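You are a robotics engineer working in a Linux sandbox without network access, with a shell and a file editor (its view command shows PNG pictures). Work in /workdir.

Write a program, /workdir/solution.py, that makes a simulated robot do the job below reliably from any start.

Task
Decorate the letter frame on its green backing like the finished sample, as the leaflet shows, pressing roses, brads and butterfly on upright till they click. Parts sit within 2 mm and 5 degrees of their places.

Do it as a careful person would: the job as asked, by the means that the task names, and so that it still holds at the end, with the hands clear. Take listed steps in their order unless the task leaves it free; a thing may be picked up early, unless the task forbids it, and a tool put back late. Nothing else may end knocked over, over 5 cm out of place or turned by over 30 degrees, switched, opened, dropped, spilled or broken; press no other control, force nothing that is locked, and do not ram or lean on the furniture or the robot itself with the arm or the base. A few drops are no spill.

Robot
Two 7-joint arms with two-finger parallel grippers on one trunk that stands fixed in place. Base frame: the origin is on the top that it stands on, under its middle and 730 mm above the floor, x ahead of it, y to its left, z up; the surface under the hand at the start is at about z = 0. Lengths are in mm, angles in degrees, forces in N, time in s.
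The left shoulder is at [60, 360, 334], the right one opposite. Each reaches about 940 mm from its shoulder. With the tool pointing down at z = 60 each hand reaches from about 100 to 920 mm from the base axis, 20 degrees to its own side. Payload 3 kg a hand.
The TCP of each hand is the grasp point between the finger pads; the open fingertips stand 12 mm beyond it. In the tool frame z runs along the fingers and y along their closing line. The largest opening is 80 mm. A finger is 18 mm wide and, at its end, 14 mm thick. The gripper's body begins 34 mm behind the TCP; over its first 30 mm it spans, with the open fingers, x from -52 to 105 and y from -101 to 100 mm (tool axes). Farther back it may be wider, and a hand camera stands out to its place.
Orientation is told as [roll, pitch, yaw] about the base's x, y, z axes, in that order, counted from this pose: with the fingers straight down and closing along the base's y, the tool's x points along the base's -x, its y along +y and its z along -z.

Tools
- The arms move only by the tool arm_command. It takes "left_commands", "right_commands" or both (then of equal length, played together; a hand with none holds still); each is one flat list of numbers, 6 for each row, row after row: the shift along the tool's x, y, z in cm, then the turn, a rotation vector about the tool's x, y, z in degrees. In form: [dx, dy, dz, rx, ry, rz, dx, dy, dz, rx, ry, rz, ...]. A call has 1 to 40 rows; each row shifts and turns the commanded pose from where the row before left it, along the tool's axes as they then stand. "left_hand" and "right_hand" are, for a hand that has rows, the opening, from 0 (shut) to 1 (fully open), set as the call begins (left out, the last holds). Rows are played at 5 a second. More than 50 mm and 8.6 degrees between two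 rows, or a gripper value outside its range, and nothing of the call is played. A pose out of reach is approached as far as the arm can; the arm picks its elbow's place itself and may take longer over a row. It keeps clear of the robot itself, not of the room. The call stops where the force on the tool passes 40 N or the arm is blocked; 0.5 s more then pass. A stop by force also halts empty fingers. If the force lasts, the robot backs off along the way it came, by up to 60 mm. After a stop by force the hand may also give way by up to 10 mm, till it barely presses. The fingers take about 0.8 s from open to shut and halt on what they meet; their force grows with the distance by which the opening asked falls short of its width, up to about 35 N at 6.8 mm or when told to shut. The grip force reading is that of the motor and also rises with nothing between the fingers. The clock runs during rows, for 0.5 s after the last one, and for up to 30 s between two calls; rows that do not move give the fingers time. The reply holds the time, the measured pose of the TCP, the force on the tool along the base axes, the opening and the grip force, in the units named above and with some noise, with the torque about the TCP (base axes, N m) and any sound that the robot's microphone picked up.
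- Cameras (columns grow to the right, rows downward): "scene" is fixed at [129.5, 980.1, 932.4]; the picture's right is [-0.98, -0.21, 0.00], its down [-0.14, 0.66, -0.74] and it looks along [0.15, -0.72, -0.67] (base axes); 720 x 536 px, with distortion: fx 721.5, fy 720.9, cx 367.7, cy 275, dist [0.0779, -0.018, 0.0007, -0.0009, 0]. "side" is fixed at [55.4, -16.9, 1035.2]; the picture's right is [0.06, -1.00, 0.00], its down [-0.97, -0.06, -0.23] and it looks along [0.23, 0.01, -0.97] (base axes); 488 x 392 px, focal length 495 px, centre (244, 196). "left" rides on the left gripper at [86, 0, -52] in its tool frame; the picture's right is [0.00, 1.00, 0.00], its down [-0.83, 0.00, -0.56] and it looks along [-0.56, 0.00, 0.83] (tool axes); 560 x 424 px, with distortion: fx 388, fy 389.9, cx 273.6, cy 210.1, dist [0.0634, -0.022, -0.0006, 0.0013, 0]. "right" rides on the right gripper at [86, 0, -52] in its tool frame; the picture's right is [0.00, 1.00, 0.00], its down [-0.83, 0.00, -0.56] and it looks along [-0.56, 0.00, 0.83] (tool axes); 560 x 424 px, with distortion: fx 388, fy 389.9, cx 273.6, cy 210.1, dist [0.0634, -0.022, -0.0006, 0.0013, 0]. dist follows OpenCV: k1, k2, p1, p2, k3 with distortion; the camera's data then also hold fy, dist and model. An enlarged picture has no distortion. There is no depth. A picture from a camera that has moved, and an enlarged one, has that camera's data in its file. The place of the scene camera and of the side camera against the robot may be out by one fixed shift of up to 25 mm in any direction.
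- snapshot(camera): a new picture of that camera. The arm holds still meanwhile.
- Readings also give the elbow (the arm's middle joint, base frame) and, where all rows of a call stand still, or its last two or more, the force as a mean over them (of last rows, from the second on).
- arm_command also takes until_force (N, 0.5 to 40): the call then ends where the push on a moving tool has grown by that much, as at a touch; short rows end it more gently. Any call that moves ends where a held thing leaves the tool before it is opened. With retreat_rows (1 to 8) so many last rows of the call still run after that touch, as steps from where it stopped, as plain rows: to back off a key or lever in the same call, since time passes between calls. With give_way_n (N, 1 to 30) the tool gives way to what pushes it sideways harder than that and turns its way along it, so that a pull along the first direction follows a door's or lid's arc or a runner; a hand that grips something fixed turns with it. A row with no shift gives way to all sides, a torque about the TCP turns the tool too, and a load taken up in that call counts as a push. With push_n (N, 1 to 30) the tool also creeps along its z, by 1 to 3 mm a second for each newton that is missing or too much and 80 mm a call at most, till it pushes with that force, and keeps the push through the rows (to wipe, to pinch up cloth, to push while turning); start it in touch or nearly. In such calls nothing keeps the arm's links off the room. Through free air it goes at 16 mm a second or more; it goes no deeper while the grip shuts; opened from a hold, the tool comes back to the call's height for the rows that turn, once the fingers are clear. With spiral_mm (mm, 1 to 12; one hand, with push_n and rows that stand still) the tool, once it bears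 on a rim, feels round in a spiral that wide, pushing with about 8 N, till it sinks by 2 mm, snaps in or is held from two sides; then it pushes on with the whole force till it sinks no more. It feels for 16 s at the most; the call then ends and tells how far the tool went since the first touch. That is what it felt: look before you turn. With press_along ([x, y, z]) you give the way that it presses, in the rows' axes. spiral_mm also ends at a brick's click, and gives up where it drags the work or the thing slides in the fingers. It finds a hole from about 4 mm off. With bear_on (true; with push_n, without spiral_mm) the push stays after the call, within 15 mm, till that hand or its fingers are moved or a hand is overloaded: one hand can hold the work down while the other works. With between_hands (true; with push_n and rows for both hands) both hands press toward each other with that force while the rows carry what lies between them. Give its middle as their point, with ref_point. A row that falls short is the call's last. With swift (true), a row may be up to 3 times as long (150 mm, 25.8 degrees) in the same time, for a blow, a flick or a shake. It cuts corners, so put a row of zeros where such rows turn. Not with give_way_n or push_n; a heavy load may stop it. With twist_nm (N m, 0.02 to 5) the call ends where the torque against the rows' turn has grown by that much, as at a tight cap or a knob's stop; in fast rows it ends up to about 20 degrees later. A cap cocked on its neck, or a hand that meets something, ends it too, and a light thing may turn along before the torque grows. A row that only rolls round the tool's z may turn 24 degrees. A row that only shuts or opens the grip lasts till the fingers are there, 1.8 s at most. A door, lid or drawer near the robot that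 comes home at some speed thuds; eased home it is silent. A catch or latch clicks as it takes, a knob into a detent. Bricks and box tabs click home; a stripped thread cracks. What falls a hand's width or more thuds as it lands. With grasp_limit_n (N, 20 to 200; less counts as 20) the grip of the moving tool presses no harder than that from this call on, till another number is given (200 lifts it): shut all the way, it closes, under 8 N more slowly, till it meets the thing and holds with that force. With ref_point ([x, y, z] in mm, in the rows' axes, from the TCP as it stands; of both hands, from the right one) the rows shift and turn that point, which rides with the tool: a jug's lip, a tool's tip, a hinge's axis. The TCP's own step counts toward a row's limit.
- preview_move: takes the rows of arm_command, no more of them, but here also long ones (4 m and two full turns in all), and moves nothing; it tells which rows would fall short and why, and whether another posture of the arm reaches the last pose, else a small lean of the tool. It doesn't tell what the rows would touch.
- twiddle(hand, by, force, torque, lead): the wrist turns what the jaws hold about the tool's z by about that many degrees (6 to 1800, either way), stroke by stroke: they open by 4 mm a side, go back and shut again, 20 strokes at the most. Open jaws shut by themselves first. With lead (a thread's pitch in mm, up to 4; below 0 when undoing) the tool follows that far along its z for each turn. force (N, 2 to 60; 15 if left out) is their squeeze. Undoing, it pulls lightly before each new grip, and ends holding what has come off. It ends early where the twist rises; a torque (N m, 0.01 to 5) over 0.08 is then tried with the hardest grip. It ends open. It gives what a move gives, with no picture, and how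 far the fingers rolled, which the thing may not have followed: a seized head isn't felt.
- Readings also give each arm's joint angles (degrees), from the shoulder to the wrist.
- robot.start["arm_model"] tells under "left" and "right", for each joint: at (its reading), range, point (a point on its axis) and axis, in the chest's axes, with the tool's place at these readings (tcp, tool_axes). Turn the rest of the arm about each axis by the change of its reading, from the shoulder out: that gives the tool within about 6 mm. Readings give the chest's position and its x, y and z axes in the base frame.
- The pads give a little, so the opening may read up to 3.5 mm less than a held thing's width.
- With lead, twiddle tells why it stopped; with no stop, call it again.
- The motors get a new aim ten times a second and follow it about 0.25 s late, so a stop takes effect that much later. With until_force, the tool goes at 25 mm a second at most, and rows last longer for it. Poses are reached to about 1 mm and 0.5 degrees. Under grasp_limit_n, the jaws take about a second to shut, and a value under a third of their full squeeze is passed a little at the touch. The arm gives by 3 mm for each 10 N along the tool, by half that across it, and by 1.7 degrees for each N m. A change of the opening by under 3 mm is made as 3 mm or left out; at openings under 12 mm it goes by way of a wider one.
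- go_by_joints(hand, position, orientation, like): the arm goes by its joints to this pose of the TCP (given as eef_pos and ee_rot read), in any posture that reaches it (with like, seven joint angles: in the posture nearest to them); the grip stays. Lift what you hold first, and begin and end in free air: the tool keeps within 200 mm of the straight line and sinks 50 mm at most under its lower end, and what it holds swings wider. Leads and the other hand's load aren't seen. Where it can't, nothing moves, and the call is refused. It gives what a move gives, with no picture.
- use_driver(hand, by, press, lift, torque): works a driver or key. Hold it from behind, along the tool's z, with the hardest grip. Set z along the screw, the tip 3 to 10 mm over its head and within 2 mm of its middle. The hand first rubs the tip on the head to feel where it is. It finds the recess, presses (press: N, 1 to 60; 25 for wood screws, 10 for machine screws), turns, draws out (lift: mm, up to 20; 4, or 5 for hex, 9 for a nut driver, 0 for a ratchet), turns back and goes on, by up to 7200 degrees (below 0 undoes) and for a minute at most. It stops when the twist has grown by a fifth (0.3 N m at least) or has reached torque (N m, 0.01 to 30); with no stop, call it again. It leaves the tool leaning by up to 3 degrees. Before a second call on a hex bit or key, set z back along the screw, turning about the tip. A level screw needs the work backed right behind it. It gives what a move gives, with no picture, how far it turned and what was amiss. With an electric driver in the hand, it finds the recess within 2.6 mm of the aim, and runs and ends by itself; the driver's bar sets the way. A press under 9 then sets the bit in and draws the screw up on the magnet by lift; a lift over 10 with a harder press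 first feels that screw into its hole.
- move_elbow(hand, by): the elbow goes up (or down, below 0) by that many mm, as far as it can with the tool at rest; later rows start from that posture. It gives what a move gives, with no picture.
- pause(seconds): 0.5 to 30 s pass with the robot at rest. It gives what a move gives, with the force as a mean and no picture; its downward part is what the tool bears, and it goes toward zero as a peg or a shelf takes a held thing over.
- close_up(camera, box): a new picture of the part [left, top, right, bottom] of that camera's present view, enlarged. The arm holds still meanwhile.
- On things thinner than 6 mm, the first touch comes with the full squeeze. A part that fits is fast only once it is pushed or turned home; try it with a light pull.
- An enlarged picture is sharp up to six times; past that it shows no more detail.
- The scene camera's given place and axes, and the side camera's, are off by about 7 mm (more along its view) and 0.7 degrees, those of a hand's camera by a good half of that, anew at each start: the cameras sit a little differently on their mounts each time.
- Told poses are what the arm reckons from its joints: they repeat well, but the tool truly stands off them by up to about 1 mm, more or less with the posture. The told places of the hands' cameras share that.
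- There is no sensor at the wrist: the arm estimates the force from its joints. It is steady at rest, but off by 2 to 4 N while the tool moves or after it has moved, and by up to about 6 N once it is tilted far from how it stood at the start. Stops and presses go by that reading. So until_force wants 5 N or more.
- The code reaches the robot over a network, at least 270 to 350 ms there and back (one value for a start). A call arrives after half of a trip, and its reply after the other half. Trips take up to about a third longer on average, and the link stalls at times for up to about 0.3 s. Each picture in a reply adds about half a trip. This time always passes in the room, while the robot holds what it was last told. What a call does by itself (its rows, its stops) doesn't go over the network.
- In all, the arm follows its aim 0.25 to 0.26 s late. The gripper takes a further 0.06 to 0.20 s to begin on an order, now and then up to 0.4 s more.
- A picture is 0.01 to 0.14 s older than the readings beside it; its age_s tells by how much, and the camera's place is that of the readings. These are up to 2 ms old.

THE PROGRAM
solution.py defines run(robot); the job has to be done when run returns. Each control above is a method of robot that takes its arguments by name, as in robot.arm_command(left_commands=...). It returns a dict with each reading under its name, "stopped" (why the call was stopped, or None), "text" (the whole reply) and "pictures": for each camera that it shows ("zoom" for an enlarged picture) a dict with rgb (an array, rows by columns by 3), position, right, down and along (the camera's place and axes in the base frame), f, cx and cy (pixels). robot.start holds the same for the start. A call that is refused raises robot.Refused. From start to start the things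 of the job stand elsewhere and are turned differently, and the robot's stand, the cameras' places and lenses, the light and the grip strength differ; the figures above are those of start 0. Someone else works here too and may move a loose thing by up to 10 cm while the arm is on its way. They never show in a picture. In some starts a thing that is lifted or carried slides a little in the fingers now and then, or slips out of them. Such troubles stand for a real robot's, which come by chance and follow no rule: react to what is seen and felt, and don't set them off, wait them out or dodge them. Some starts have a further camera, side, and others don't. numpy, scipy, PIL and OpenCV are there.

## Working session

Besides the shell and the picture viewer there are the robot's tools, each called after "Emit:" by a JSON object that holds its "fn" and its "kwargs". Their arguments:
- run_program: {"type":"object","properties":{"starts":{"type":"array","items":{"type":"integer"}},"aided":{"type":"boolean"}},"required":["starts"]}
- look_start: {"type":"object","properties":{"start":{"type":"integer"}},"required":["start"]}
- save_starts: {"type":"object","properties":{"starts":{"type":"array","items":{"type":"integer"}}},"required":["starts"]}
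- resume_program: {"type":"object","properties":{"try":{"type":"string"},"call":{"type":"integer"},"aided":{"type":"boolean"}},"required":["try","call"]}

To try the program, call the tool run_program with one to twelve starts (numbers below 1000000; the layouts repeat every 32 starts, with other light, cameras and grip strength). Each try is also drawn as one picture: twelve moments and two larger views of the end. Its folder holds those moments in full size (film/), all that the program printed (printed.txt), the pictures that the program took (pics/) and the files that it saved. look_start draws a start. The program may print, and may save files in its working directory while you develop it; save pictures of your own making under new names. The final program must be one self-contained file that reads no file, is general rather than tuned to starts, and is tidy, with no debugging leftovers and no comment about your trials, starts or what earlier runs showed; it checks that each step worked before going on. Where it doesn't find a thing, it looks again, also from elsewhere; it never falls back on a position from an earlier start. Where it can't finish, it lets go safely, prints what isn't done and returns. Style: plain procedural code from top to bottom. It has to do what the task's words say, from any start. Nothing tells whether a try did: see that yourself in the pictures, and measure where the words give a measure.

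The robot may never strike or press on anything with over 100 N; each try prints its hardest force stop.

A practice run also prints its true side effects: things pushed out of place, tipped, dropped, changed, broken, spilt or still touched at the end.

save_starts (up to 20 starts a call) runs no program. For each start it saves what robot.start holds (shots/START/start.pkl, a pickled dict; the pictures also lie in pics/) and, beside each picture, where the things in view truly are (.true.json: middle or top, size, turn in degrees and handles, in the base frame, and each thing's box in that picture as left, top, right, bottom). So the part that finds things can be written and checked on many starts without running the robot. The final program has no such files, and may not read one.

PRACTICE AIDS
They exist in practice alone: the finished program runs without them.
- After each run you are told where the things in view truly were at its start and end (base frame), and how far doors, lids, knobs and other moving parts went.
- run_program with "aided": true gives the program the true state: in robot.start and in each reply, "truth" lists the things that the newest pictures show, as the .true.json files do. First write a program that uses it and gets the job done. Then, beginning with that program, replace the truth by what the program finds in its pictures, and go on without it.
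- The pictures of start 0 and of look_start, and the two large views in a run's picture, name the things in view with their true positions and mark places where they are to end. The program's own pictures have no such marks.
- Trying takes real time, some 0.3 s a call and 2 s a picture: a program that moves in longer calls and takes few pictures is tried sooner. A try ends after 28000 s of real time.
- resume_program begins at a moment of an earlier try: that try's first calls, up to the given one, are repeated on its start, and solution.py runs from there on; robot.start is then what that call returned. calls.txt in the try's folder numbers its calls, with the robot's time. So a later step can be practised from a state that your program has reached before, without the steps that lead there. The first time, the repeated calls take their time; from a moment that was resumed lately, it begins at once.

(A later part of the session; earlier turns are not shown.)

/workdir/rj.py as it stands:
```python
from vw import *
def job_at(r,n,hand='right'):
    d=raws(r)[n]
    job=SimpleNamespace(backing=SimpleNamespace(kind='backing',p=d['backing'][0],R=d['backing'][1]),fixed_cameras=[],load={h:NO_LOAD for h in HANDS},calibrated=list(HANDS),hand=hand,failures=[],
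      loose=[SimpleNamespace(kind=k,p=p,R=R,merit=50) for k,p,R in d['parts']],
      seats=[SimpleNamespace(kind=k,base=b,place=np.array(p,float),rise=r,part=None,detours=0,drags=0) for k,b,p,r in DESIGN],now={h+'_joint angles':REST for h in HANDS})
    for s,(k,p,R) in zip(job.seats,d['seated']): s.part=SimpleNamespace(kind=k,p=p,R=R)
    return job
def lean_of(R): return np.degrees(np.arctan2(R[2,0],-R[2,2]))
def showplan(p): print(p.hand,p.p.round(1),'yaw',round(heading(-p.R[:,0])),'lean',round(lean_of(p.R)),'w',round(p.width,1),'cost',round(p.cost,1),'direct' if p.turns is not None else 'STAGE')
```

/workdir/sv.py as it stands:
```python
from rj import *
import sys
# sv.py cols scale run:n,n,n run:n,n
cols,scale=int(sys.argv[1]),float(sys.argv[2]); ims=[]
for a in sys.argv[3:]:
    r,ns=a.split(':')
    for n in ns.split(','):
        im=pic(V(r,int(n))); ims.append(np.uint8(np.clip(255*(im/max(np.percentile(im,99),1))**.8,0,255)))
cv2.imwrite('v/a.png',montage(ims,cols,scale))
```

```bash
cd /workdir && sed -n 355,470p runs/035_start186/log.txt | cut -c1-170
```

```text
base [114] frame [350.01,95.28,14.03] -89.85 moved [-0.03,0.46,0.03] s0.89
  [319] t609.3 arm r [320.5,154.3,81.8] [-0.6,-0.6,109.5] F[-0.5,0.5,-0.1] o48.1/0.7   
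base [114, 115] frame [350.11,95.37,14.07] -89.83 moved [0.1,0.1,0.05] s0.86
hold 116 collar shift [-0.02,-0.01,0.06] turn [-0.0,0.0,0.1] s0.79 at [0.6,-2.7,14.4] axis [-0.013,-0.01,-1.0]
goal [321.1,154.4,36.6]
  [322] t614.0 arm r [321.5,154.6,46.7] [-0.6,-0.6,109.5] F[1.3,1.1,1.5] o48.1/0.4  {'until_force': 8.0} 
hold 117 collar shift [-0.02,-0.02,-0.04] turn [-0.0,-0.1,0.1] s0.77 at [0.5,-2.7,14.4] axis [-0.012,-0.011,-1.0]
  [324] t616.7 arm r [321.6,154.8,36.3] [-0.6,-0.6,109.5] F[0.2,0.4,1.7] o48.1/0.5  {'until_force': 8.0} 
  [325] t618.4 arm r [321.8,154.7,36.3] [-0.6,-0.6,109.5] F[0.2,0.4,1.7] o54.2/0.0  {'right_hand': 0.67} 
  [326] t620.5 arm r [321.5,153.6,86.0] [-0.6,-0.6,109.5] F[0.6,-0.3,0.2] o54.2/0.0   
  [328] t622.9 arm r [316.2,167.3,145.4] [-0.6,-0.6,109.5] F[-0.3,-0.5,-0.3] o54.2/0.0   
measure [118, 119] collar [324.6,154.9,21.8] yaw -161.2 tilt 2.8 s0.82 moved [0.14,-0.74,-0.01] [-2.6,0.6,0.7]
inspect collar [324.6,155.0,21.8] yaw -161.2 tilt 2.6 s0.81 [0.8,1.4,0.6] 
SEAT collar [-60.0,-26.0,8.0] t 622.9 real 1254 cpu 117 call 329 OK [0.0,0.0,0.0] yaw 0.6 tilt 0.0 [0.0,0.0,0.6] s0.81 
plan pearl right [166.0,300.4,22.7] yaw -27 lean 54 w 14 cost 89.3 STAGE
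  [330] t628.2 go_ r [263.0,213.0,118.7] [23.2,12.5,44.9] F[1.4,-0.6,1.2] o54.2/0.1 [29,36,38,112,6,42,15]  
  [331] t630.4 go_ r [226.8,269.5,127.0] [-0.2,54.0,-27.2] F[0.3,-1.4,1.7] o54.2/0.0 [25,48,45,105,32,45,63]  
  [332] t631.6 arm r [226.7,269.1,126.6] [0.0,53.9,-26.9] F[0.2,-1.3,1.0] o54.2/0.1   
ident 120 1 [160.0,304.0,0.0] pearl [164.1,303.9,1.3] yaw 6.7 tilt 29.7 m32 s0.91 o0.05
Setback: there is no way to grip the pearl
  [334] t634.6 arm r [226.7,269.1,126.5] [0.0,53.9,-26.9] F[0.2,-1.2,1.0] o62.1/0.0  {'right_hand': 0.78} 
  [335] t637.9 go_ r [453.1,-218.1,485.6] [-2.3,6.3,4.6] F[1.1,0.3,-0.2] o62.1/0.1 [7,-21,11,117,3,91,12]  
  [336] t639.7 go_ r [341.1,-360.4,608.5] [0.0,-0.1,0.0] F[1.0,0.1,1.2] o62.1/0.1 [0,-42,-0,115,-0,107,0]  
  [337] t642.1 go_ l [206.8,301.1,339.2] [-0.3,33.9,-4.1] F[0.6,0.7,-0.3] o54.2/0.1 [-13,-55,23,158,14,110,-9]  
  [338] t643.2 arm l [206.6,301.1,338.7] [-0.2,33.8,-4.1] F[0.8,0.3,0.2] o54.2/0.0   
ident 122 11 [161.0,309.0,0.0] pearl [161.4,304.2,0.3] yaw 8.2 tilt 14.9 m24 s0.80 o0.03
plan pearl right [248.9,221.8,22.0] yaw 30 lean 0 w 14 cost 3.1 direct
  [341] t650.0 go_ l [340.8,360.4,608.0] [-0.1,0.1,0.2] F[1.4,-1.4,-1.3] o54.2/0.1 [-0,-42,-0,115,0,107,0]  
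  [342] t651.5 go_ r [385.7,-321.2,593.2] [-4.3,-1.7,0.1] F[-0.5,-0.9,0.4] o62.1/0.0 [4,-37,4,115,-2,101,6]  
  [343] t654.8 go_ r [261.8,229.4,152.1] [-0.1,0.3,30.3] F[0.1,-1.9,0.9] o62.1/0.1 [38,31,36,110,-24,47,56]  
  [344] t655.9 arm r [262.2,228.9,152.2] [-0.1,0.3,30.3] F[0.1,-1.9,0.8] o62.1/0.1   
ident 123 1 [249.0,222.0,6.0] pearl [249.0,222.3,6.0] yaw 0.3 tilt 0.5 m32 s0.95 o0.11
plan pearl right [249.2,222.3,22.0] yaw 33 lean 1 w 14 cost -5.8 direct
  [346] t658.4 arm r [249.1,221.4,67.4] [0.1,0.6,33.5] F[-0.1,-1.5,0.9] o23.5/0.1  {'right_hand': 0.29} 
measure [123, 124] pearl [248.9,222.2,6.5] yaw -1.3 tilt 0.2 s0.95 moved [-0.11,-0.08,0.54] [0.5,-0.5,-1.0]
settle pearl [249.1,222.3,6.1] yaw -3.9 tilt 0.0
plan pearl right [249.1,222.3,22.1] yaw 30 lean 0 w 14 cost -11.9 direct
  [348] t662.7 arm r [249.3,222.0,21.8] [0.0,0.1,29.8] F[0.2,-0.1,-0.2] o23.2/0.1  {'until_force': 8.0, 'right_hand': 0.29} 
  [349] t665.3 arm r [249.3,222.1,22.1] [0.0,0.0,29.8] F[0.3,0.0,-0.1] o12.8/33.0  {'grasp_limit_n': 40, 'right_hand': 0.0} 
hold 125 pearl shift [-0.02,0.02,0.16] turn [-0.1,-0.1,0.1] s0.91 at [0.2,0.0,16.1] axis [0.002,-0.001,-1.0]
  [351] t668.5 arm r [263.0,229.5,145.3] [0.0,0.1,29.8] F[-0.1,-0.8,1.2] o12.8/32.7   
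  [352] t670.3 go_ r [443.9,25.7,168.8] [0.0,-0.1,4.0] F[0.0,0.3,1.2] o12.8/33.1 [31,13,14,128,-5,39,45]  
  [353] t671.4 arm r [444.0,26.2,168.4] [0.0,-0.1,4.2] F[0.3,-0.1,0.9] o12.8/33.4   
base [126] frame [350.18,94.6,14.02] -89.76 moved [0.06,-0.77,-0.06] s0.88
  [355] t673.8 arm r [428.1,24.6,82.8] [-0.1,0.2,4.1] F[0.3,-1.2,1.0] o12.8/33.0   
base [126, 127] frame [350.08,94.71,14.0] -89.81 moved [-0.1,0.1,-0.02] s0.86
hold 128 pearl shift [-0.0,-0.06,-0.04] turn [-0.1,0.0,0.0] s0.93 at [0.2,-0.0,16.0] axis [0.002,-0.003,-1.0]
goal [428.5,24.8,38.2]
  [358] t678.9 arm r [428.9,24.9,39.4] [-0.1,0.0,4.1] F[0.9,-1.2,5.1] o12.8/32.8  {'until_force': 8.0} 
  [359] t680.6 arm r [429.3,25.2,39.2] [0.1,0.0,4.1] F[-0.4,-1.2,12.6] o12.8/33.0   
  [360] t682.3 arm r [429.7,25.3,38.9] [0.1,-0.1,4.1] F[-2.5,-3.0,19.7] o12.8/33.0   
  [361] t684.0 arm r [429.4,25.3,36.8] [0.1,-0.1,4.1] F[-3.3,-2.7,22.1] o12.8/32.9   heard: snap 
  [362] t685.5 arm r [429.4,25.2,37.0] [0.0,0.0,4.1] F[-0.2,1.5,5.9] o12.8/32.9   
  [363] t688.1 arm r [429.4,25.0,37.0] [0.0,0.0,4.0] F[-0.4,0.3,1.9] o18.6/0.1  {'right_hand': 0.24} 
  [364] t690.4 arm r [429.5,24.2,86.5] [0.0,0.0,4.0] F[0.0,0.2,1.1] o18.6/0.1   
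  [366] t692.9 arm r [444.4,25.2,145.0] [0.0,0.0,4.0] F[-0.6,-0.5,-0.1] o18.6/0.0   
measure [129, 130] pearl [429.4,25.3,21.6] yaw -29.0 tilt 1.5 s0.84 moved [0.11,-0.11,0.74] [0.2,1.6,0.7]
inspect pearl [429.4,25.3,21.8] yaw -29.7 tilt 0.4 s0.83 [1.1,0.3,0.1] clicked
SEAT pearl [70.0,78.0,8.0] t 692.9 real 1405 cpu 125 call 367 OK [0.0,0.0,0.0] yaw 0.1 tilt 0.0 [0.0,0.0,0.1] s0.83 
drag pearl [161.4,304.2,0.3] yaw 8.2 tilt 14.9 right [163.3,303.7,15.4] [3.2,-3.0,14.3] yaw -44 lean 54 cost 14.8 shift [0.1,-30.0,0.0]
  [368] t698.4 go_ r [216.0,253.1,133.7] [0.1,53.8,-43.5] F[0.0,0.9,0.6] o18.6/0.0 [17,46,55,118,43,24,62]  
  [369] t699.5 arm r [216.0,253.0,133.6] [0.2,53.9,-43.4] F[0.0,1.0,0.7] o18.6/0.0   
ident 131 1 [163.0,304.0,0.0] pearl [163.9,303.9,1.3] yaw 11.1 tilt 29.3 m32 s0.91 o0.04
  [371] t702.5 arm r [178.6,287.7,70.1] [0.2,53.9,-43.4] F[1.3,-0.3,1.2] o0.0/25.4  {'right_hand': 0.0} 
  [372] t704.8 arm r [165.7,299.2,47.0] [0.2,53.9,-43.4] F[1.8,0.3,0.6] o0.0/25.6  {'until_force': 8.0} right hand out of reach, approached as far as the arm can: row 7 (
  [373] t706.9 arm r [182.5,283.4,91.2] [0.2,53.9,-43.4] F[0.3,0.1,1.1] o0.0/25.7   
  [374] t709.0 arm r [182.5,283.4,91.1] [0.2,53.9,-43.4] F[0.3,0.2,1.2] o50.5/0.1  {'right_hand': 0.62} 
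  [375] t710.5 arm r [208.8,258.2,133.0] [0.2,53.9,-43.4] F[0.0,0.7,-0.1] o50.5/0.0   
plan pearl left [166.8,302.4,22.7] yaw -26 lean 54 w 14 cost 93.7 STAGE
  [376] t714.6 go_ r [467.9,13.8,336.7] [15.3,14.8,-2.2] F[0.6,1.3,0.2] o50.5/0.0 [8,2,29,117,22,65,31]  
  [377] t717.8 go_ r [340.9,-359.7,608.3] [-0.1,-0.1,-0.1] F[1.6,-0.5,0.3] o50.5/0.0 [-0,-42,0,115,0,107,0]  
  [378] t720.6 go_ l [332.6,408.5,195.7] [61.2,57.0,40.9] F[0.2,-0.2,1.7] o54.2/0.0 [-33,19,38,133,-24,108,28]  
  [379] t723.5 go_ l [227.6,273.0,126.7] [-0.3,54.1,-26.3] F[2.4,0.5,-1.2] o54.2/0.1 [-71,76,82,152,-48,107,54]  
  [380] t724.6 arm l [227.9,272.9,126.9] [-0.2,54.0,-26.3] F[1.9,0.7,-0.5] o54.2/0.0   
ident 132 1 [160.0,305.0,0.0] pearl [164.0,303.7,1.3] yaw 4.6 tilt 29.9 m33 s0.93 o0.08
Setback: there is no way to grip the pearl
  [382] t727.6 arm l [227.9,272.9,126.9] [-0.2,54.0,-26.3] F[2.0,0.6,-0.6] o62.1/0.0  {'left_hand': 0.78} 
  [383] t730.1 go_ l [196.0,275.6,338.7] [-0.3,34.0,-42.2] F[2.7,-0.3,0.8] o62.1/0.0 [-74,86,129,154,-24,124,56]  
  [384] t731.3 arm l [196.0,275.6,338.8] [-0.3,34.1,-42.2] F[2.8,-0.4,0.3] o62.1/0.1   
ident 134 1 [238.0,188.0,14.0] None
ident 135 1 [302.0,174.0,22.0] None
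ident 136 1 [256.0,190.0,14.0] None
ident 137 1 [235.0,171.0,14.0] None
ident 138 1 [254.0,172.0,22.0] None
ident 139 1 [332.0,191.0,14.0] None
ident 140 1 [236.0,113.0,14.0] None
ident 141 1 [255.0,127.0,22.0] pearl [254.6,142.6,32.8] yaw 179.2 tilt 116.6 m15 s0.62 o0.16
plan pearl left [259.1,151.3,37.1] yaw 42 lean 54 w 17.7 cost 66.6 STAGE
  [394] t740.8 go_ l [116.1,171.1,243.5] [-68.2,81.5,-83.5] F[1.4,-0.1,1.4] o62.1/0.1 [-51,43,84,154,10,97,37]  
  [395] t743.2 go_ l [309.6,197.0,141.2] [-0.3,54.0,41.7] F[1.3,1.9,-0.1] o62.1/0.1 [-29,2,40,154,42,69,21]  
  [396] t744.3 arm l [309.2,196.7,141.0] [-0.3,54.1,41.6] F[1.4,1.7,-0.2] o62.1/0.1   
ident 142 1 [255.0,149.0,22.0] pearl [258.9,150.1,37.2] yaw -29.9 tilt 166.0 m17 s0.62 o0.14
plan pearl left [255.2,145.5,37.5] yaw -121 lean 54 w 15.3 cost 52.5 STAGE
  [398] t747.4 go_ l [227.8,172.1,127.9] [-3.4,48.4,-43.3] F[1.4,0.9,0.2] o62.1/0.0 [6,6,38,150,2,74,3]  
  [399] t749.6 go_ l [219.7,87.8,141.6] [-0.2,54.1,-121.3] F[2.0,0.0,-2.0] o62.1/0.1 [40,9,38,146,-39,78,-15]  
  [400] t750.8 arm l [220.0,87.1,141.5] [-0.1,54.0,-121.6] F[0.8,-1.4,-1.4] o62.1/0.0   
ident 143 1 [257.0,150.0,22.0] pearl [255.2,153.1,30.8] yaw 3.7 tilt 102.9 m19 s0.71 o0.16
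plan pearl left [254.2,141.8,38.7] yaw -101 lean 54 w 15.8 cost 17.7 STAGE
  [402] t753.4 arm l [250.2,122.4,78.7] [0.1,54.2,-100.9] F[2.9,1.3,-0.6] o33.3/0.0  {'left_hand': 0.31} 
measure [143, 144] pearl [255.8,154.7,24.5] yaw 7.9 tilt 105.8 s0.66 moved [0.61,1.59,-6.29] [2.4,6.0,4.1]
plan pearl right [253.9,146.3,34.8] yaw 52 lean 0 w 17.7 cost 117.4 STAGE
  [404] t756.1 arm l [241.9,81.0,133.5] [0.2,54.2,-100.7] F[0.8,-0.5,0.4] o24.6/0.0   
  [405] t758.8 go_ l [340.9,360.3,609.0] [-0.2,-0.1,0.0] F[1.8,1.5,0.4] o24.6/0.1 [0,-42,-0,115,0,107,-0]  
  [406] t762.4 go_ r [263.9,158.0,165.2] [0.0,0.0,51.6] F[0.6,1.2,0.2] o50.5/0.2 [36,18,32,125,-15,40,27]  
  [407] t763.5 arm r [264.0,158.0,165.2] [0.0,0.0,51.6] F[0.6,1.1,0.2] o50.5/0.1   
ident 145 1 [257.0,147.0,22.0] pearl [254.3,152.8,31.1] yaw 4.9 tilt 107.1 m20 s0.69 o0.12
plan pearl right [253.7,146.3,34.8] yaw 52 lean 0 w 17.7 cost 91.1 STAGE
  [409] t766.1 arm r [253.9,146.3,80.1] [0.0,0.0,51.6] F[0.6,-0.1,1.9] o27.5/0.0  {'right_hand': 0.34} 
measure [145, 146] pearl [256.0,155.2,22.3] yaw 11.9 tilt 110.0 s0.64 moved [0.4,0.51,-2.34] [3.3,1.2,3.0]
Setback: there is no way to grip the pearl
  [411] t768.7 arm r [254.0,146.3,80.3] [0.0,0.0,51.6] F[0.6,0.0,1.9] o35.4/0.1  {'right_hand': 0.44} 
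  [412] t770.5 arm r [263.6,157.9,145.2] [0.0,0.0,51.6] F[1.2,-0.1,0.5] o35.4/0.1   
  [413] t773.5 go_ r [340.7,-360.5,609.1] [0.0,-0.2,0.0] F[0.5,-0.2,0.4] o35.4/0.0 [-0,-42,0,115,0,107,-0]  
  [414] t775.4 go_ l [297.5,163.6,338.8] [0.4,34.0,12.1] F[0.4,0.8,-1.6] o24.6/0.1 [6,-28,18,143,25,94,27]  
  [415] t776.5 arm l [297.6,163.8,339.0] [0.2,33.9,12.0] F[0.2,0.7,-1.8] o24.6/0.1   
ident 148 1 [241.0,183.0,14.0] pearl [256.0,175.2,23.6] yaw -0.5 tilt 109.1 m14 s0.57 o0.17
```

```bash
cd /workdir && cat src/60_planning.py
```

```text
# ---------------------------------------------------------------- choosing a grip

HOVER, STATION = 45.0, 130.0
LEANS = (0, 25, 45, 49, 52, 54, -11, -22)
HOPELESS = 160.0


def way_out(R):
    """The direction in which open fingers leave a part: upward, within the plane of their pads."""
    return R @ unit((UP @ R - [0, 0, 1]) * [1, 0, 1])


def station(p, R):
    """The tool's place from which the camera looks down on a grip."""
    return p + STATION * way_out(R) - 15 * R[:, 0]


def hand_boxes(width, opening):
    """Boxes, in the tool's axes and to one side, that cover a finger between shut and open, and the gripper's body."""
    near, far = width / 2, opening / 2
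    return np.array([[(-9, near, -10), (9, far + 14, 12)], [(-10, near + 8, -22), (10, far + 22, -6)],
                     [(-10, near + 13, -40), (10, far + 29, -16)], [(-24, 0, -110), (24, 101, -34)],
                     [(-52, 0, -75), (-24, 17, -44.5)], [(66, 0, -75), (106, 21, -33)]])


def ground_gap(job, p, R, width, opening):
    """How far the hand's lowest corner stays over whatever surface lies under it, at a grip and just before it."""
    boxes = hand_boxes(width, opening)
    corners = np.array([(x, side * y, high[2]) for low, high in boxes for x in np.linspace(low[0], high[0], 4)
                        for y in np.linspace(low[1], high[1], 5) for side in (1, -1)]) @ R.T + p
    corners = corners[:, None] + np.outer((0, 3, 6), way_out(R))
    return (corners[..., 2] - level_at(job, corners, 2.0)).min()


def obstacles(job, but):
    """Points on all parts but one, and on the frame's pegs."""
    parts = [part for part in job.loose + seated_parts(job)[1:] if part is not but]
    points = [np.r_[SHAPES[part.kind].cloud[::2], SHAPES[part.kind].top[::2, :3]] @ part.R.T + part.p for part in parts]
    frame = job.seats[0].part
    return np.concatenate(points + [np.array(FRAME_PEGS) @ frame.R.T + frame.p if frame else np.zeros((0, 3))])


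def part_gap(points, p, R, width, opening):
    """How near the hand comes to these points, at a grip and on its way there."""
    points = points[(points[:, 2] > p[2] - 20) & (norm(points[:, :2] - p[:2], axis=1) < 130)]
    q = (points - p - np.array([0, 12, 24])[:, None, None] * way_out(R)) @ R
    q[..., 1] = abs(q[..., 1])
    return min(box_distance(q, low, high).min(initial=20.0) for low, high in hand_boxes(width, opening))


def crowding(gap):
    return 10 * max(1 - gap / 5, 0) ** 2 + 25 * (gap < 0.7)


def levelled(R):
    return twist(unit(np.cross(R[:, 2], UP)) * tilt_of(R)) @ R


def lift_for(job, p, R, width):
    """How far a grip has to be raised for the hand to stay off the ground."""
    return max(0.8 - ground_gap(job, p, R, width, width + 9), 0)


def raised(job, places, R, width, spare, cost, square=False):
    """A grip at the one of these places that has to be raised least; beyond so many spare mm it soon loses its hold."""
    lifts = [lift_for(job, p, R, width) for p in places]
    lift, index = min(lifts), np.argmin(lifts)
    cost += (index > 0) + lift / 2 + 20 * max(lift - spare, 0)
    return SimpleNamespace(p=places[index] + lift * UP, R=R, width=width, square=square, cost=cost)


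def lowest_edge(R, lean):
    """From the tool's place to the middle of the fingertips' lowest edge."""
    return R @ (-9 * np.clip(lean / 35, -1, 1), 0, FINGERTIP)


def grips_on_tipped(job, part):
    """Grips round the waist of a round part that lies tipped over, best of all across its axis."""
    spec = KINDS[part.kind]
    for angle, lean in product(range(0, 360, 15), LEANS):
        R, crosswise = tool_axes(heading(part.R[:, 2]) + angle, lean), angle % 180 == 0
        across = np.array([-0.5, 0.5]) * spec.grips[0][3] if crosswise else spec.shape.cloud @ part.R.T @ R[:, 1]
        middle = part.p + spec.waist * part.R[:, 2]
        middle += R[:, 1] * ((across.min() + across.max()) / 2 - (middle - part.p) @ R[:, 1])
        yield raised(job, [middle - R @ (-3, 0, 8)], R, np.ptp(across), 3.0, 2.0 * (not crosswise))


def usual_grips(job, part):
    """The grips that suit a kind of part, with the tool square to it or leaning, and tilted with it or level."""
    spec, flat = KINDS[part.kind], tilt_of(part.R) <= 13
    if spec.waist and not flat:
        yield from grips_on_tipped(job, part)
        if tilt_of(part.R) > 30:
            return
    for (u, v, angle, width), flip, lean in product(spec.grips, (-90, 90), LEANS):
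        for axes in [part.R] if flat else [part.R, levelled(part.R)]:
            R, square = axes @ tool_axes(angle + flip, lean), lean == 0 and flat
            level = spec.tips[1] if square else spec.tips[0]
            low_side = width / 2 * abs(R[:, 1] @ part.R[:, 2])
            p = part.p + part.R @ (u, v, level) - lowest_edge(R, lean) - low_side * UP
            places = [p + shift * R[:, 0] for shift in ((0, 4, -4) if square and spec.waist else (0,))]
            yield raised(job, places, R, width, spec.tips[2] - level, 3.0 * (axes is not part.R), square)


def pinch(points, places, R):
    """How the pads meet a part's points when they shut at each of these places.

    Gives the middle and the width along the closing line, how far inside the pads' rims they bear, and how far askew.
    """
    q = np.float32(points @ R) - np.float32(places @ R)[:, None]
    inside, rows = np.minimum(9 - abs(q[..., 0]), 11 - abs(q[..., 2] - 1)), np.arange(len(q))
    ends, bites, spots = [], [], []
    for side in (-1, 1):
        outward = np.where(inside > -1, side * q[..., 1], -99)
        ends.append(outward.max(1))
        bearing = inside - 10 * np.maximum(ends[-1][:, None] - outward - 0.6, 0)
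        bites.append(bearing.max(1))
        spots.append(q[rows, bearing.argmax(1), ::2])
    width = ends[0] + ends[1]
    return (ends[1] - ends[0]) / 2, width, np.minimum(*bites), norm(spots[0] - spots[1], axis=1) / np.maximum(width, 1)


def grips_by_form(job, part):
    """Grips worked out from a flat part's outline, for when it lies so that the usual ones are hard to get."""
    shape = SHAPES[part.kind]
    points = shape.walls @ part.R.T + part.p
    floor = np.r_[middle_of(part)[:2], points[:, 2].min() + 0.8]
    rolls, heights = ((0, -4, 4, -8, 8), (0, 4)) if tilt_of(part.R) > 3 else ((0,), (0,))
    for yaw, lean, roll, height in product(range(0, 360, 10), LEANS, rolls, heights):
        R = turn(2, yaw) @ turn(0, roll) @ tool_axes(0, lean)
        places = floor + height * UP + np.outer(np.arange(-shape.radius, shape.radius, 2), turn(2, yaw)[:, 0]) - lowest_edge(R, lean)
        middles, widths, bites, skews = pinch(points, places, R)
        for index in np.flatnonzero((bites > 2) & (skews < 0.3) & (widths > 8) & (widths < 68))[::1 if lean > 40 else 3]:
            p = places[index] + middles[index] * R[:, 1]
            p += UP * lift_for(job, p, R, widths[index])
            (middle,), (width,), (bite,), (skew,) = pinch(points, p[None], R)
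            if bite > 1.2 and skew < 0.3 and abs(width - widths[index]) < 1.5:
                off_middle = norm(((middle_of(part) - p - lowest_edge(R, lean)) @ R)[::2]) * (0.6 if KINDS[part.kind].soft else 0.15)
                cost = 4 + 6 * max(4 - bite, 0) ** 1.5 + 20 * skew + off_middle + 10 * (part_gap(points, p, R, width + 4, width + 9) < 1)
                yield SimpleNamespace(p=p + middle * R[:, 1], R=R, width=float(width), square=False, cost=cost)


def held_as(part, p, R):
    """A part's pose in the axes of a tool at this pose."""
    return (part.p - p) @ R, R.T @ part.R


def tool_for(hold, p, R):
    """The tool's pose that brings a part, held like this, to a pose."""
    return p - R @ hold[1].T @ hold[0], R @ hold[1].T


def seat_pose(job, seat):
    base = job.backing if seat.base == "backing" else job.seats[0].part
    return base.p + base.R @ seat.place, base.R


def righting(axis):
    """The lean that stands a held part up best, given its axis in the tool's axes, and the tilt that remains."""
    lean = np.clip(wrap(np.degrees(np.arctan2(axis[0], -axis[2])) - 15) + 15, -22, 52)
    return lean, np.degrees(np.arccos(np.clip(tool_axes(0, lean)[2] @ axis, -1, 1)))


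def resting_tilt(kind, tilt):
    """The tilt at which a part comes to rest when it is let go at this one."""
    topples = tilt > (27 if "rose" in kind else 40)
    return min([rest for rest in KINDS[kind].tipped if topples and rest > 35], key=lambda rest: abs(rest - tilt - 15), default=0)


def reach_cost(job, hand, p, R, width, near=REST):
    """How hard it is for an arm to work at a pose and at its station; and the posture for the station."""
    J, cost = best_posture(job, hand, p, R, near, -40, 0.3, width + 9)
    if cost > 100:
        return np.inf, None
    J, above = best_posture(job, hand, station(p, R), R, J, 0, 6, width + 9)
    return cost + above / 2, J


def cost_of(plan):
    return plan.cost


def alike(plan, hand, grip, degrees):
    return plan.hand == hand and np.trace(grip.R @ plan.R.T) > 1 + 2 * np.cos(np.radians(degrees))


def cheapest_plan(job, part, seat, grips, liked=None, liking=0.0):
    """The best hand and grip to take a part straight to its seat, or else to a free spot where it will lie better.

    Plans like a given one get a bonus, so that the choice does not waver with each new picture.
    """
    spec, points, goal = KINDS[part.kind], obstacles(job, part), seat_pose(job, seat)
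    plans = []
    for grip, hand in product([grip for grip in grips if grip.cost < 60], job.calibrated):
        hold = held_as(part, grip.p, grip.R)
        failures = sum(alike(failed, hand, grip, 12) and norm(failed.p - grip.p) < 12 for failed in job.failures)
        bonus = liking * alike(liked, hand, grip, 25) + 3 * alike(liked, hand, grip, 8) if liked else 0
        cost = grip.cost + (hand != job.hand) + 10 * failures - bonus
        tilt_left = righting(hold[1][:, 2])[1]
        in_vain = resting_tilt(part.kind, tilt_left) > max(tilt_of(part.R) - 20, 0)
        detour = 18 + 6 * seat.detours + tilt_left / 3 + (25 + liking) * in_vain
        plans.append(SimpleNamespace(**{**vars(grip), "cost": cost + detour}, hand=hand, turns=None))
        for spin in range(0, 360, max(spec.period, 30)) if grip.square else ():
            p, R = tool_for(hold, goal[0], goal[1] @ turn(2, spin))
            plans.append(SimpleNamespace(**{**vars(grip), "cost": cost}, hand=hand, turns=turn(2, spin), goal=(p, R)))
    best = SimpleNamespace(cost=HOPELESS, turns=None)
    for plan in sorted(plans, key=cost_of):
        if plan.cost < best.cost:
            plan.cost += crowding(part_gap(points, plan.p, plan.R, plan.width, plan.width + 9))
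        if plan.turns is not None and plan.cost < best.cost:
            plan.cost += crowding(part_gap(points, *plan.goal, plan.width, plan.width + 5))
        if plan.turns is not None and plan.cost < best.cost:
            plan.cost += reach_cost(job, plan.hand, *plan.goal, plan.width)[0]
        if plan.cost < best.cost:
            cost, plan.posture = reach_cost(job, plan.hand, plan.p, plan.R, plan.width)
            plan.cost += cost
            best = min(best, plan, key=cost_of)
    return best


def best_plan(job, part, seat, liked=None, liking=0.0):
    """The best plan with a usual grip or, if that is a poor one, with a grip by the part's form."""
    plans = [cheapest_plan(job, part, seat, usual_grips(job, part), liked, liking)]
    if not KINDS[part.kind].waist and part.kind != "frame" and plans[0].cost > 22 - liking:
        plans.append(cheapest_plan(job, part, seat, grips_by_form(job, part), liked, liking))
    best = min(plans, key=cost_of)
    if best.cost >= HOPELESS:
        lose(job, part, part.p)
        raise Setback(f"there is no way to grip the {part.kind}")
    return best


def hemmed_in(job, part, seat):
    """Whether a part lies so near an arm's foot that no grip on it is to be trusted."""
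    if part.kind == "frame" or min(column_distance(hand, middle_of(part)) for hand in HANDS) > 46:
        return False
    failures = sum(norm(failed.p - part.p) < 50 for failed in job.failures)
    kinds, limit = ([usual_grips], 110) if KINDS[part.kind].waist else ([usual_grips, grips_by_form], 38)
    return failures > seat.drags + 1 or all(cheapest_plan(job, part, seat, grips(job, part)).cost > limit for grips in kinds)


def drag_for(job, part):
    """The shift that takes a part farthest from the arms' feet, without pulling it against the mat's edge or other parts."""
    points, others = SHAPES[part.kind].cloud @ part.R.T + part.p, obstacles(job, part)

    def gain(shift):
        caught = level_at(job, points + shift) > np.maximum(level_at(job, points), points[:, 2] - 2)
        gap = norm(others[:, None, :2] - (points[::3] + shift)[:, :2], axis=2).min(initial=4.0)
        return min(column_distance(hand, middle_of(part) + shift) for hand in HANDS) - 30 * caught.any() + 2 * gap

    return max((length * job.backing.R @ turn(2, angle)[:, 0] for length in (20, 30) for angle in range(0, 360, 15)), key=gain)


def crown_of(part):
    """A point on top of a part, near its middle, for the fingertips to bear on."""
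    shape = SHAPES[part.kind]
    top = shape.cloud[shape.cloud[:, 2] > 2 * shape.middle[2] - 1, :2]
    spot = middle_of(part) + part.R[:, :2] @ top[norm(top - top[norm(top, axis=1).argmin()], axis=1) < 14].mean(0)
    points = shape.walls @ part.R.T + part.p
    return np.r_[spot[:2], points[norm(points[:, :2] - spot[:2], axis=1) < 10, 2].max()]


def way_to_drag(job, part):
    """The hand, the tool's axes, its place from the part's crown and the posture for dragging a part by a shift."""
    crown, shift, points, ways = crown_of(part), drag_for(job, part), obstacles(job, part), []
    outward = unit(min((crown - shoulder for shoulder in SHOULDER.values()), key=norm) * [1, 1, 0])
    for hand, yaw, lean, out in product(job.calibrated, range(-30, 31, 15), (45, 49, 52, 54), (0, 5)):
        R = tool_axes(heading(outward) + yaw, lean)
        p = crown + out * outward - lowest_edge(R, lean)
        cost, posture = reach_cost(job, hand, p, R, 0)
        cost += reach_cost(job, hand, p + shift, R, 0)[0] + 3 * out + 10 * lift_for(job, p - 3 * UP, R, 0)
        cost += sum(crowding(part_gap(points, place - 2 * UP, R, 0, 0)) for place in (p, p + shift))
        ways.append(SimpleNamespace(hand=hand, R=R, offset=p - crown, posture=posture, cost=cost))
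    return min(ways, key=cost_of)


def free_spots(job, part):
    """A few spots, well apart, where a part would lie on the mat with room round it."""
    shape = SHAPES[part.kind]
    spots = np.array([(u, v, -8) for u in range(-330, 331, 15) for v in range(-150, 121, 15)]) @ job.backing.R.T + job.backing.p
    rim = spots[:, None] + np.c_[circle(min(shape.radius, 110) + 22, count=16), np.zeros(16)]
    uneven = (level_at(job, rim) != 6).mean(1) + (level_at(job, spots) != 6)
    room = np.min([norm(spots - other.p, axis=1) - SHAPES[other.kind].radius for other in job.loose if other is not part]
                  + [np.full(len(spots), 200.0)], 0) - shape.radius
    leeway = np.min([column_distance(side, spots) - 50 for side in HANDS] + [room_distance(job, spots) + 40], 0)
    costs = 60 * uneven + np.maximum(50 - room, 0) / 2 + np.maximum(130 - leeway, 0) / 12 + norm(spots - middle_of(part), axis=1) / 200
    for _ in range(6):
        index = costs.argmin()
        yield spots[index], costs[index]
        costs = costs + 100 * (norm(spots - spots[index], axis=1) < 50)


def prospect(job, part, spot, R):
    """The cost of taking a part on to its seat once it has been let go over a spot, turned like this."""
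    seat = next(seat for seat in job.seats if seat.kind == part.kind and not seat.part)
    R = twist(unit(np.cross(UP, R[:, 2])) * (resting_tilt(part.kind, tilt_of(R)) - tilt_of(R))) @ R
    part.p, part.R = resting(SHAPES[part.kind], R, spot), R
    return cheapest_plan(job, part, seat, usual_grips(job, part)).cost


def way_to_lay_down(job, hand, part):
    """The tool's pose and the posture for laying the held part down, as upright as may be, and handy for the next grip."""
    shape, lean, width = SHAPES[part.kind], righting(part.hold[1][:, 2])[0], part.width
    points, ways = obstacles(job, part), []
    for (spot, cost), yaw in product(list(free_spots(job, part)), range(0, 360, 30)):
        R = tool_axes(yaw, lean)
        p = resting(shape, R @ part.hold[1], spot) - R @ part.hold[0]
        p = p + UP * (lift_for(job, p, R, width) + 0.3)
        reach, posture = reach_cost(job, hand, p, R, width, joints_now(job, hand))
        cost += reach + crowding(part_gap(points, p, R, width, width + 9))
        ways.append(SimpleNamespace(p=p, R=R, posture=posture, spot=spot, cost=cost))
    best = SimpleNamespace(cost=np.inf)
    for way in sorted(ways, key=cost_of)[:20]:
        if way.cost + 4 < best.cost:
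            way.cost += prospect(job, part, way.spot, way.R @ part.hold[1])
            best = min(best, way, key=cost_of)
    if best.cost == np.inf:
        raise Setback("there is no free spot within reach")
    return best.p, best.R, best.posture
```

```bash
cd /workdir && grep -n "^LOOSE" runs/035_start186/log.txt | tail -1 | cut -c1-1200; grep -n "out of reach" runs/035_start186/log.txt | cut -c1-500; python3 sv.py 3 0.7 035_start186:120,121,122,131,133,141; python3 - <<'E'
import pickle,glob
E
```

```text
71:LOOSE 17 [('frame', '[359.0,447.0,6.0]', 1, 698), ('butterfly', '[179.0,412.0,6.0]', 2, 107), ('brass brad', '[237.0,309.0,6.0]', 0, 29), ('steel brad', '[201.0,346.0,6.0]', 7, 36), ('steel brad', '[412.0,279.0,6.0]', 2, 39), ('pearl', '[163.0,302.0,1.0]', 28, 30), ('pearl', '[249.0,222.0,6.0]', 0, 30), ('teal rose', '[160.0,45.0,0.0]', 1, 75), ('pink rose', '[203.0,-29.0,6.0]', 0, 76), ('cream rose', '[265.0,-179.0,6.0]', 1, 127), ('teal rose', '[215.0,-191.0,6.0]', 1, 90), ('teal rose', '[378.0,-286.0,0.0]', 1, 92), ('collar', '[184.0,-279.0,5.0]', 5, 145), ('curled swirl', '[291.0,-83.0,6.0]', 1, 126), ('collar', '[158.0,-120.0,5.0]', 6, 151), ('long swirl', '[467.0,-225.0,6.0]', 1, 130), ('letter', '[414.0,-70.0,6.0]', 2, 228)]
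419:  [372] t704.8 arm r [165.7,299.2,47.0] [0.2,53.9,-43.4] F[1.8,0.3,0.6] o0.0/25.6  {'until_force': 8.0} right hand out of reach, approached as far as the arm can: row 7 (row 7: the arm would meet the robot's body; short by 5.0 mm and 0.0 degrees) 
```

View /workdir/v/a.png

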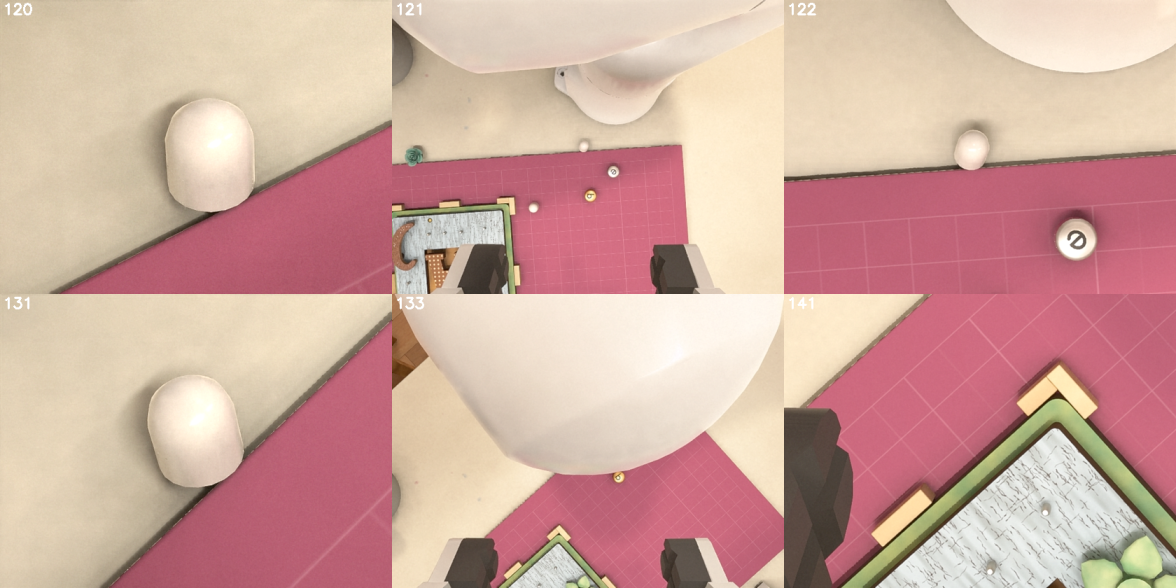

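```bash
cd /workdir && cat src/10_arm.py
```

```text
# ---------------------------------------------------------------- geometry

UP = np.array([0.0, 0.0, 1.0])
DOWN = np.diag([-1.0, 1.0, -1.0])


def turn(axis, degrees):
    """Rotation matrices about x, y or z (axis 0, 1, 2) for one angle or many."""
    a = np.radians(degrees)
    i, j = (axis + 1) % 3, (axis + 2) % 3
    R = np.zeros(np.shape(a) + (3, 3))
    R[..., axis, axis] = 1
    R[..., i, i] = R[..., j, j] = np.cos(a)
    R[..., j, i] = np.sin(a)
    R[..., i, j] = -np.sin(a)
    return R


def twist(vector):
    """Rotation matrix of a rotation vector in degrees."""
    return Rotation.from_rotvec(vector, degrees=True).as_matrix()


def twist_of(R):
    return Rotation.from_matrix(R).as_rotvec(degrees=True)


def tool_axes(yaw, lean=0.0, roll=0.0):
    """Tool pointing down; a positive lean tips it about its closing line, raising the camera."""
    return turn(2, yaw) @ turn(1, lean) @ turn(0, roll) @ DOWN


def wrap(degrees, period=360.0):
    return (degrees + period / 2) % period - period / 2


def unit(v):
    return v / np.maximum(norm(v, axis=-1, keepdims=True), 1e-9)


def heading(v):
    return np.degrees(np.arctan2(v[1], v[0]))


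def within(points, width, height, u=0.0, v=0.0):
    return (abs(points[..., 0] - u) < width / 2) & (abs(points[..., 1] - v) < height / 2)


def tilt_of(R):
    return np.degrees(np.arctan2(norm(R[:2, 2]), R[2, 2]))


# ---------------------------------------------------------------- the arms' model

HANDS = ("left", "right")
OTHER = {"left": "right", "right": "left"}
MIRROR = {"left": -1.0, "right": 1.0}
SHOULDER = {"left": np.array([60.0, 360.0, 334.0]), "right": np.array([60.0, -360.0, 334.0])}
LINKS = [(0, 0, 0), (0, 0, -90), (0, 316, 90), (82.5, 0, 90), (-82.5, 384, -90), (0, 0, 90), (88, 0, 90)]
JOINT_LOW = np.array([-164.0, -99, -164, 6, -125, -12, -209])
JOINT_HIGH = np.array([164.0, 99, 164, 169, 125, 179, 119])
REST = np.array([0.0, -42, 0, 115, 0, 107, 0])
LEVERS = np.array([300.0, 300, 300, 1, 1, 1])

# Balls that cover an arm: link, centre in that link's axes, radius. Link 7 is the tool.
ARM_BALLS = np.array(
    [(1, 0, 0, z, 62) for z in (-65, 0, 65)]
    + [(2, 0, 0, z, 60) for z in (-230, -170, -110)] + [(2, 35, 35, -55, 58)]
    + [(3, 0, 0, z, 60) for z in (-52, 0, 52)] + [(3, -45, 45, 30, 58)]
    + [(4, 0, 0, -285, 60), (4, 0, 15, -225, 58), (4, 0, 60, -165, 40), (4, 0, 80, -115, 32),
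       (4, 0, 80, -65, 38), (4, 0, 65, 0, 54), (4, 0, 0, 0, 54)]
    + [(6, 0, 0, z, 47) for z in (-35, 5, 45, 70)] + [(6, 38, 38, 80, 26), (6, 50, 50, 80, 22)], float)
TOOL_BALLS = np.array(
    [(7, 0, y, z, 25) for y in (-80, -48, -16, 16, 48, 80) for z in (-58, -98)]
    + [(7, -36, 0, -58, 21), (7, 55, 0, -74, 12), (7, 87, 0, -54, 20)], float)
NO_LOAD = np.zeros((0, 5))
FINGERTIP = 12.0


def link_frames(hand, joints):
    """Origins and axes of the seven links and the tool for each row of joint readings."""
    s = MIRROR[hand]
    q = np.atleast_2d(joints) * [s, 1, s, -1, s, -1, s] + [0, 0, 0, 0, 0, 180, 45 * s]
    p, R = np.tile(SHOULDER[hand], (len(q), 1)), np.tile(np.eye(3), (len(q), 1, 1))
    origins, axes = [], []
    for i, (a, d, alpha) in enumerate(LINKS):
        p = p + R[:, :, 0] * a
        R = R @ turn(0, alpha) @ turn(2, q[:, i])
        p = p + R[:, :, 2] * d
        origins.append(p)
        axes.append(R)
    origins.append(p + R[:, :, 2] * 207)
    axes.append(R @ turn(2, 180 - 45 * s))
    return np.stack(origins, 1), np.stack(axes, 1)


def postures(hand, p, R, step=6.0):
    """All joint readings that put the tool at this pose, the last joint taken in steps."""
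    s = MIRROR[hand]
    q7 = np.arange(-162, 163, step)
    R6 = R @ turn(2, 45 * s - 180 - q7) @ turn(0, -90)
    v = SHOULDER[hand] - (p - 207 * R[:, 2] - 88 * R6[:, :, 0])
    upper, fore = np.hypot(316, 82.5), np.hypot(384, 82.5)
    bend = (upper ** 2 + fore ** 2 - (v * v).sum(1)) / (2 * upper * fore)
    q4 = np.arccos(np.clip(bend, -1, 1)) - np.arctan(82.5 / 316) - np.arctan(82.5 / 384) - np.pi
    across = np.sign(82.5 - 82.5 * np.cos(q4) - 316 * np.sin(q4))
    v6 = np.einsum("nij,ni->nj", R6, v)
    along = (82.5 * np.sin(q4) - 316 * np.cos(q4) - 384) / np.hypot(v6[:, 0], v6[:, 1])
    ok = (abs(bend) < 1) & (abs(along) < 1)
    q4, q7, R6, v, v6, across, along = (a[ok] for a in (np.degrees(q4), q7, R6, v, v6, across, along))
    found = []
    for wrist in (1, -1):
        q6 = np.degrees(np.arctan2(v6[:, 0], v6[:, 1]) + wrist * np.arccos(along))
        R5 = R6 @ turn(2, -q6) @ turn(0, -90)
        v5 = np.einsum("nij,ni->jn", R5, v)
        q5 = -np.degrees(np.arctan2(v5[1] * across, v5[0] * across))
        R3 = R5 @ turn(2, -q5) @ turn(0, 90) @ turn(2, -q4) @ turn(0, -90)
        for e in (1, -1):
            q1 = np.degrees(np.arctan2(e * R3[:, 1, 2], e * R3[:, 0, 2]))
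            q2 = e * np.degrees(np.arccos(np.clip(R3[:, 2, 2], -1, 1)))
            q3 = np.degrees(np.arctan2(e * R3[:, 2, 1], -e * R3[:, 2, 0]))
            found.append(np.c_[s * q1, q2, s * q3, -q4, s * q5, wrap(180 - q6), s * q7 - 45])
    J = np.concatenate(found)
    return J[((J > JOINT_LOW + 1) & (J < JOINT_HIGH - 1)).all(1)]


def ball_centres(hand, joints, balls):
    origins, axes = link_frames(hand, joints)
    link = balls[:, 0].astype(int)
    return origins[:, link] + np.einsum("nkij,kj->nki", axes[:, link], balls[:, 1:4])


def box_distance(c, low, high):
    return norm(np.maximum(np.maximum(np.subtract(low, c), c - high), 0), axis=-1)


def room_distance(job, c):
    """Distance of points from the walls, the cupboard, the leaflet and sample, the pole and the fixed cameras."""
    x, y, z = c[..., 0], c[..., 1], c[..., 2]
    middle = job.backing.p[1]
    display = np.maximum.reduce([(520 + 0.5 * z - x) / 1.118, z - 272, y - middle - 370])
    rise = np.maximum(z - 120, 0)
    pole = np.hypot(x + 0.09 * rise, y) - 22 - 0.2 * rise
    foot = np.minimum(box_distance(c, (-125, -30, 85), (72, 30, 122)), np.maximum(np.hypot(x, y) - 47, z - 90))
    chair = np.maximum(x + 170, z - 260)
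    cameras = [norm(c - place, axis=-1) - 60 for place in job.fixed_cameras]
    cupboard = np.hypot(np.maximum(495 - x, 0), np.maximum(825 - z, 0))
    bracket = np.maximum(0.63 * (750 - x) + 0.776 * (715 - z), 560 - x)
    return np.minimum.reduce([745 - x, y - middle + 625, display, pole, foot, chair, cupboard, bracket] + cameras)


def column_distance(hand, c):
    """Distance of points from the space round an arm's foot and column that the controller keeps free."""
    r = np.hypot(c[..., 0] - 60, c[..., 1] - 0.99 * SHOULDER[hand][1])
    drums = [np.stack([r - radius, c[..., 2] - top]) for radius, top in ((102, 95), (91, 146), (70, 300))]
    return np.min([np.minimum(d.max(0), 0) + norm(np.maximum(d, 0), axis=0) for d in drums], 0)


def ball_gaps(a, a_radius, b, b_radius):
    """The least gap between two sets of balls, in each posture."""
    squared = (a * a).sum(2)[:, :, None] + (b * b).sum(2)[:, None] - 2 * a @ b.transpose(0, 2, 1)
    return (np.sqrt(np.maximum(squared, 0)) - a_radius[:, None] - b_radius).min((1, 2))


def other_arm_gaps(hand, centres, radius, other):
    """The gap from an arm's balls to the berth that is kept round the other arm; it is widest at the shoulder."""
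    balls = np.r_[ARM_BALLS, TOOL_BALLS]
    return ball_gaps(centres, radius, ball_centres(OTHER[hand], other, balls), balls[:, 4] + np.where(balls[:, 0] <= 2, 62, 30))


def clearance(job, hand, joints, floor=0.0, other=REST, opening=80.0):
    """Free space round an arm and its load in each posture: to the room, the other arm, itself and a level floor."""
    balls = np.r_[ARM_BALLS, TOOL_BALLS, [(7, 0, side * (opening / 2 + 6), 0, 13) for side in (-1, 0, 1)], job.load[hand]]
    link, radius = balls[:, 0], balls[:, 4]
    c = ball_centres(hand, joints, balls)
    fixed = np.minimum.reduce([room_distance(job, c), column_distance(OTHER[hand], c), c[..., 2] - floor])
    fixed[:, link >= 4] = np.minimum(fixed[:, link >= 4], column_distance(hand, c[:, link >= 4]))
    wrist, inner = (link >= 6) | (link == 4) & (balls[:, 3] > -100), link <= 2
    return np.minimum.reduce([(fixed - radius).min(1), other_arm_gaps(hand, c, radius, other),
                              ball_gaps(c[:, wrist], radius[wrist], c[:, inner], radius[inner])])


def jacobians(hand, joints):
    """How the tool shifts and turns for each radian of each joint's reading."""
    s = MIRROR[hand]
    origins, axes = link_frames(hand, joints)
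    spins = axes[:, :7, :, 2] * np.array([s, 1, s, -1, s, -1, s])[:, None]
    return np.concatenate([np.cross(spins, origins[:, 7:] - origins[:, :7]), spins], 2).transpose(0, 2, 1)


def strain(hand, joints):
    """How awkward each posture is: near a joint's end, near a singularity, or with the elbow swung out."""
    weakest = np.linalg.svd(jacobians(hand, joints) / LEVERS[:, None], compute_uv=False)[:, -1]
    room = np.minimum(joints - JOINT_LOW, JOINT_HIGH - joints) / [15, 12, 15, 18, 15, 12, 20]
    return (np.maximum(1 - room, 0) ** 2 @ [10, 10, 10, 5, 10, 10, 10] + 6 * np.maximum(1 - weakest / 0.2, 0) ** 2
            + (joints[:, 2] / 110) ** 2 + (joints[:, 4] / 160) ** 2 + (joints[:, 0] / 130) ** 2)
```

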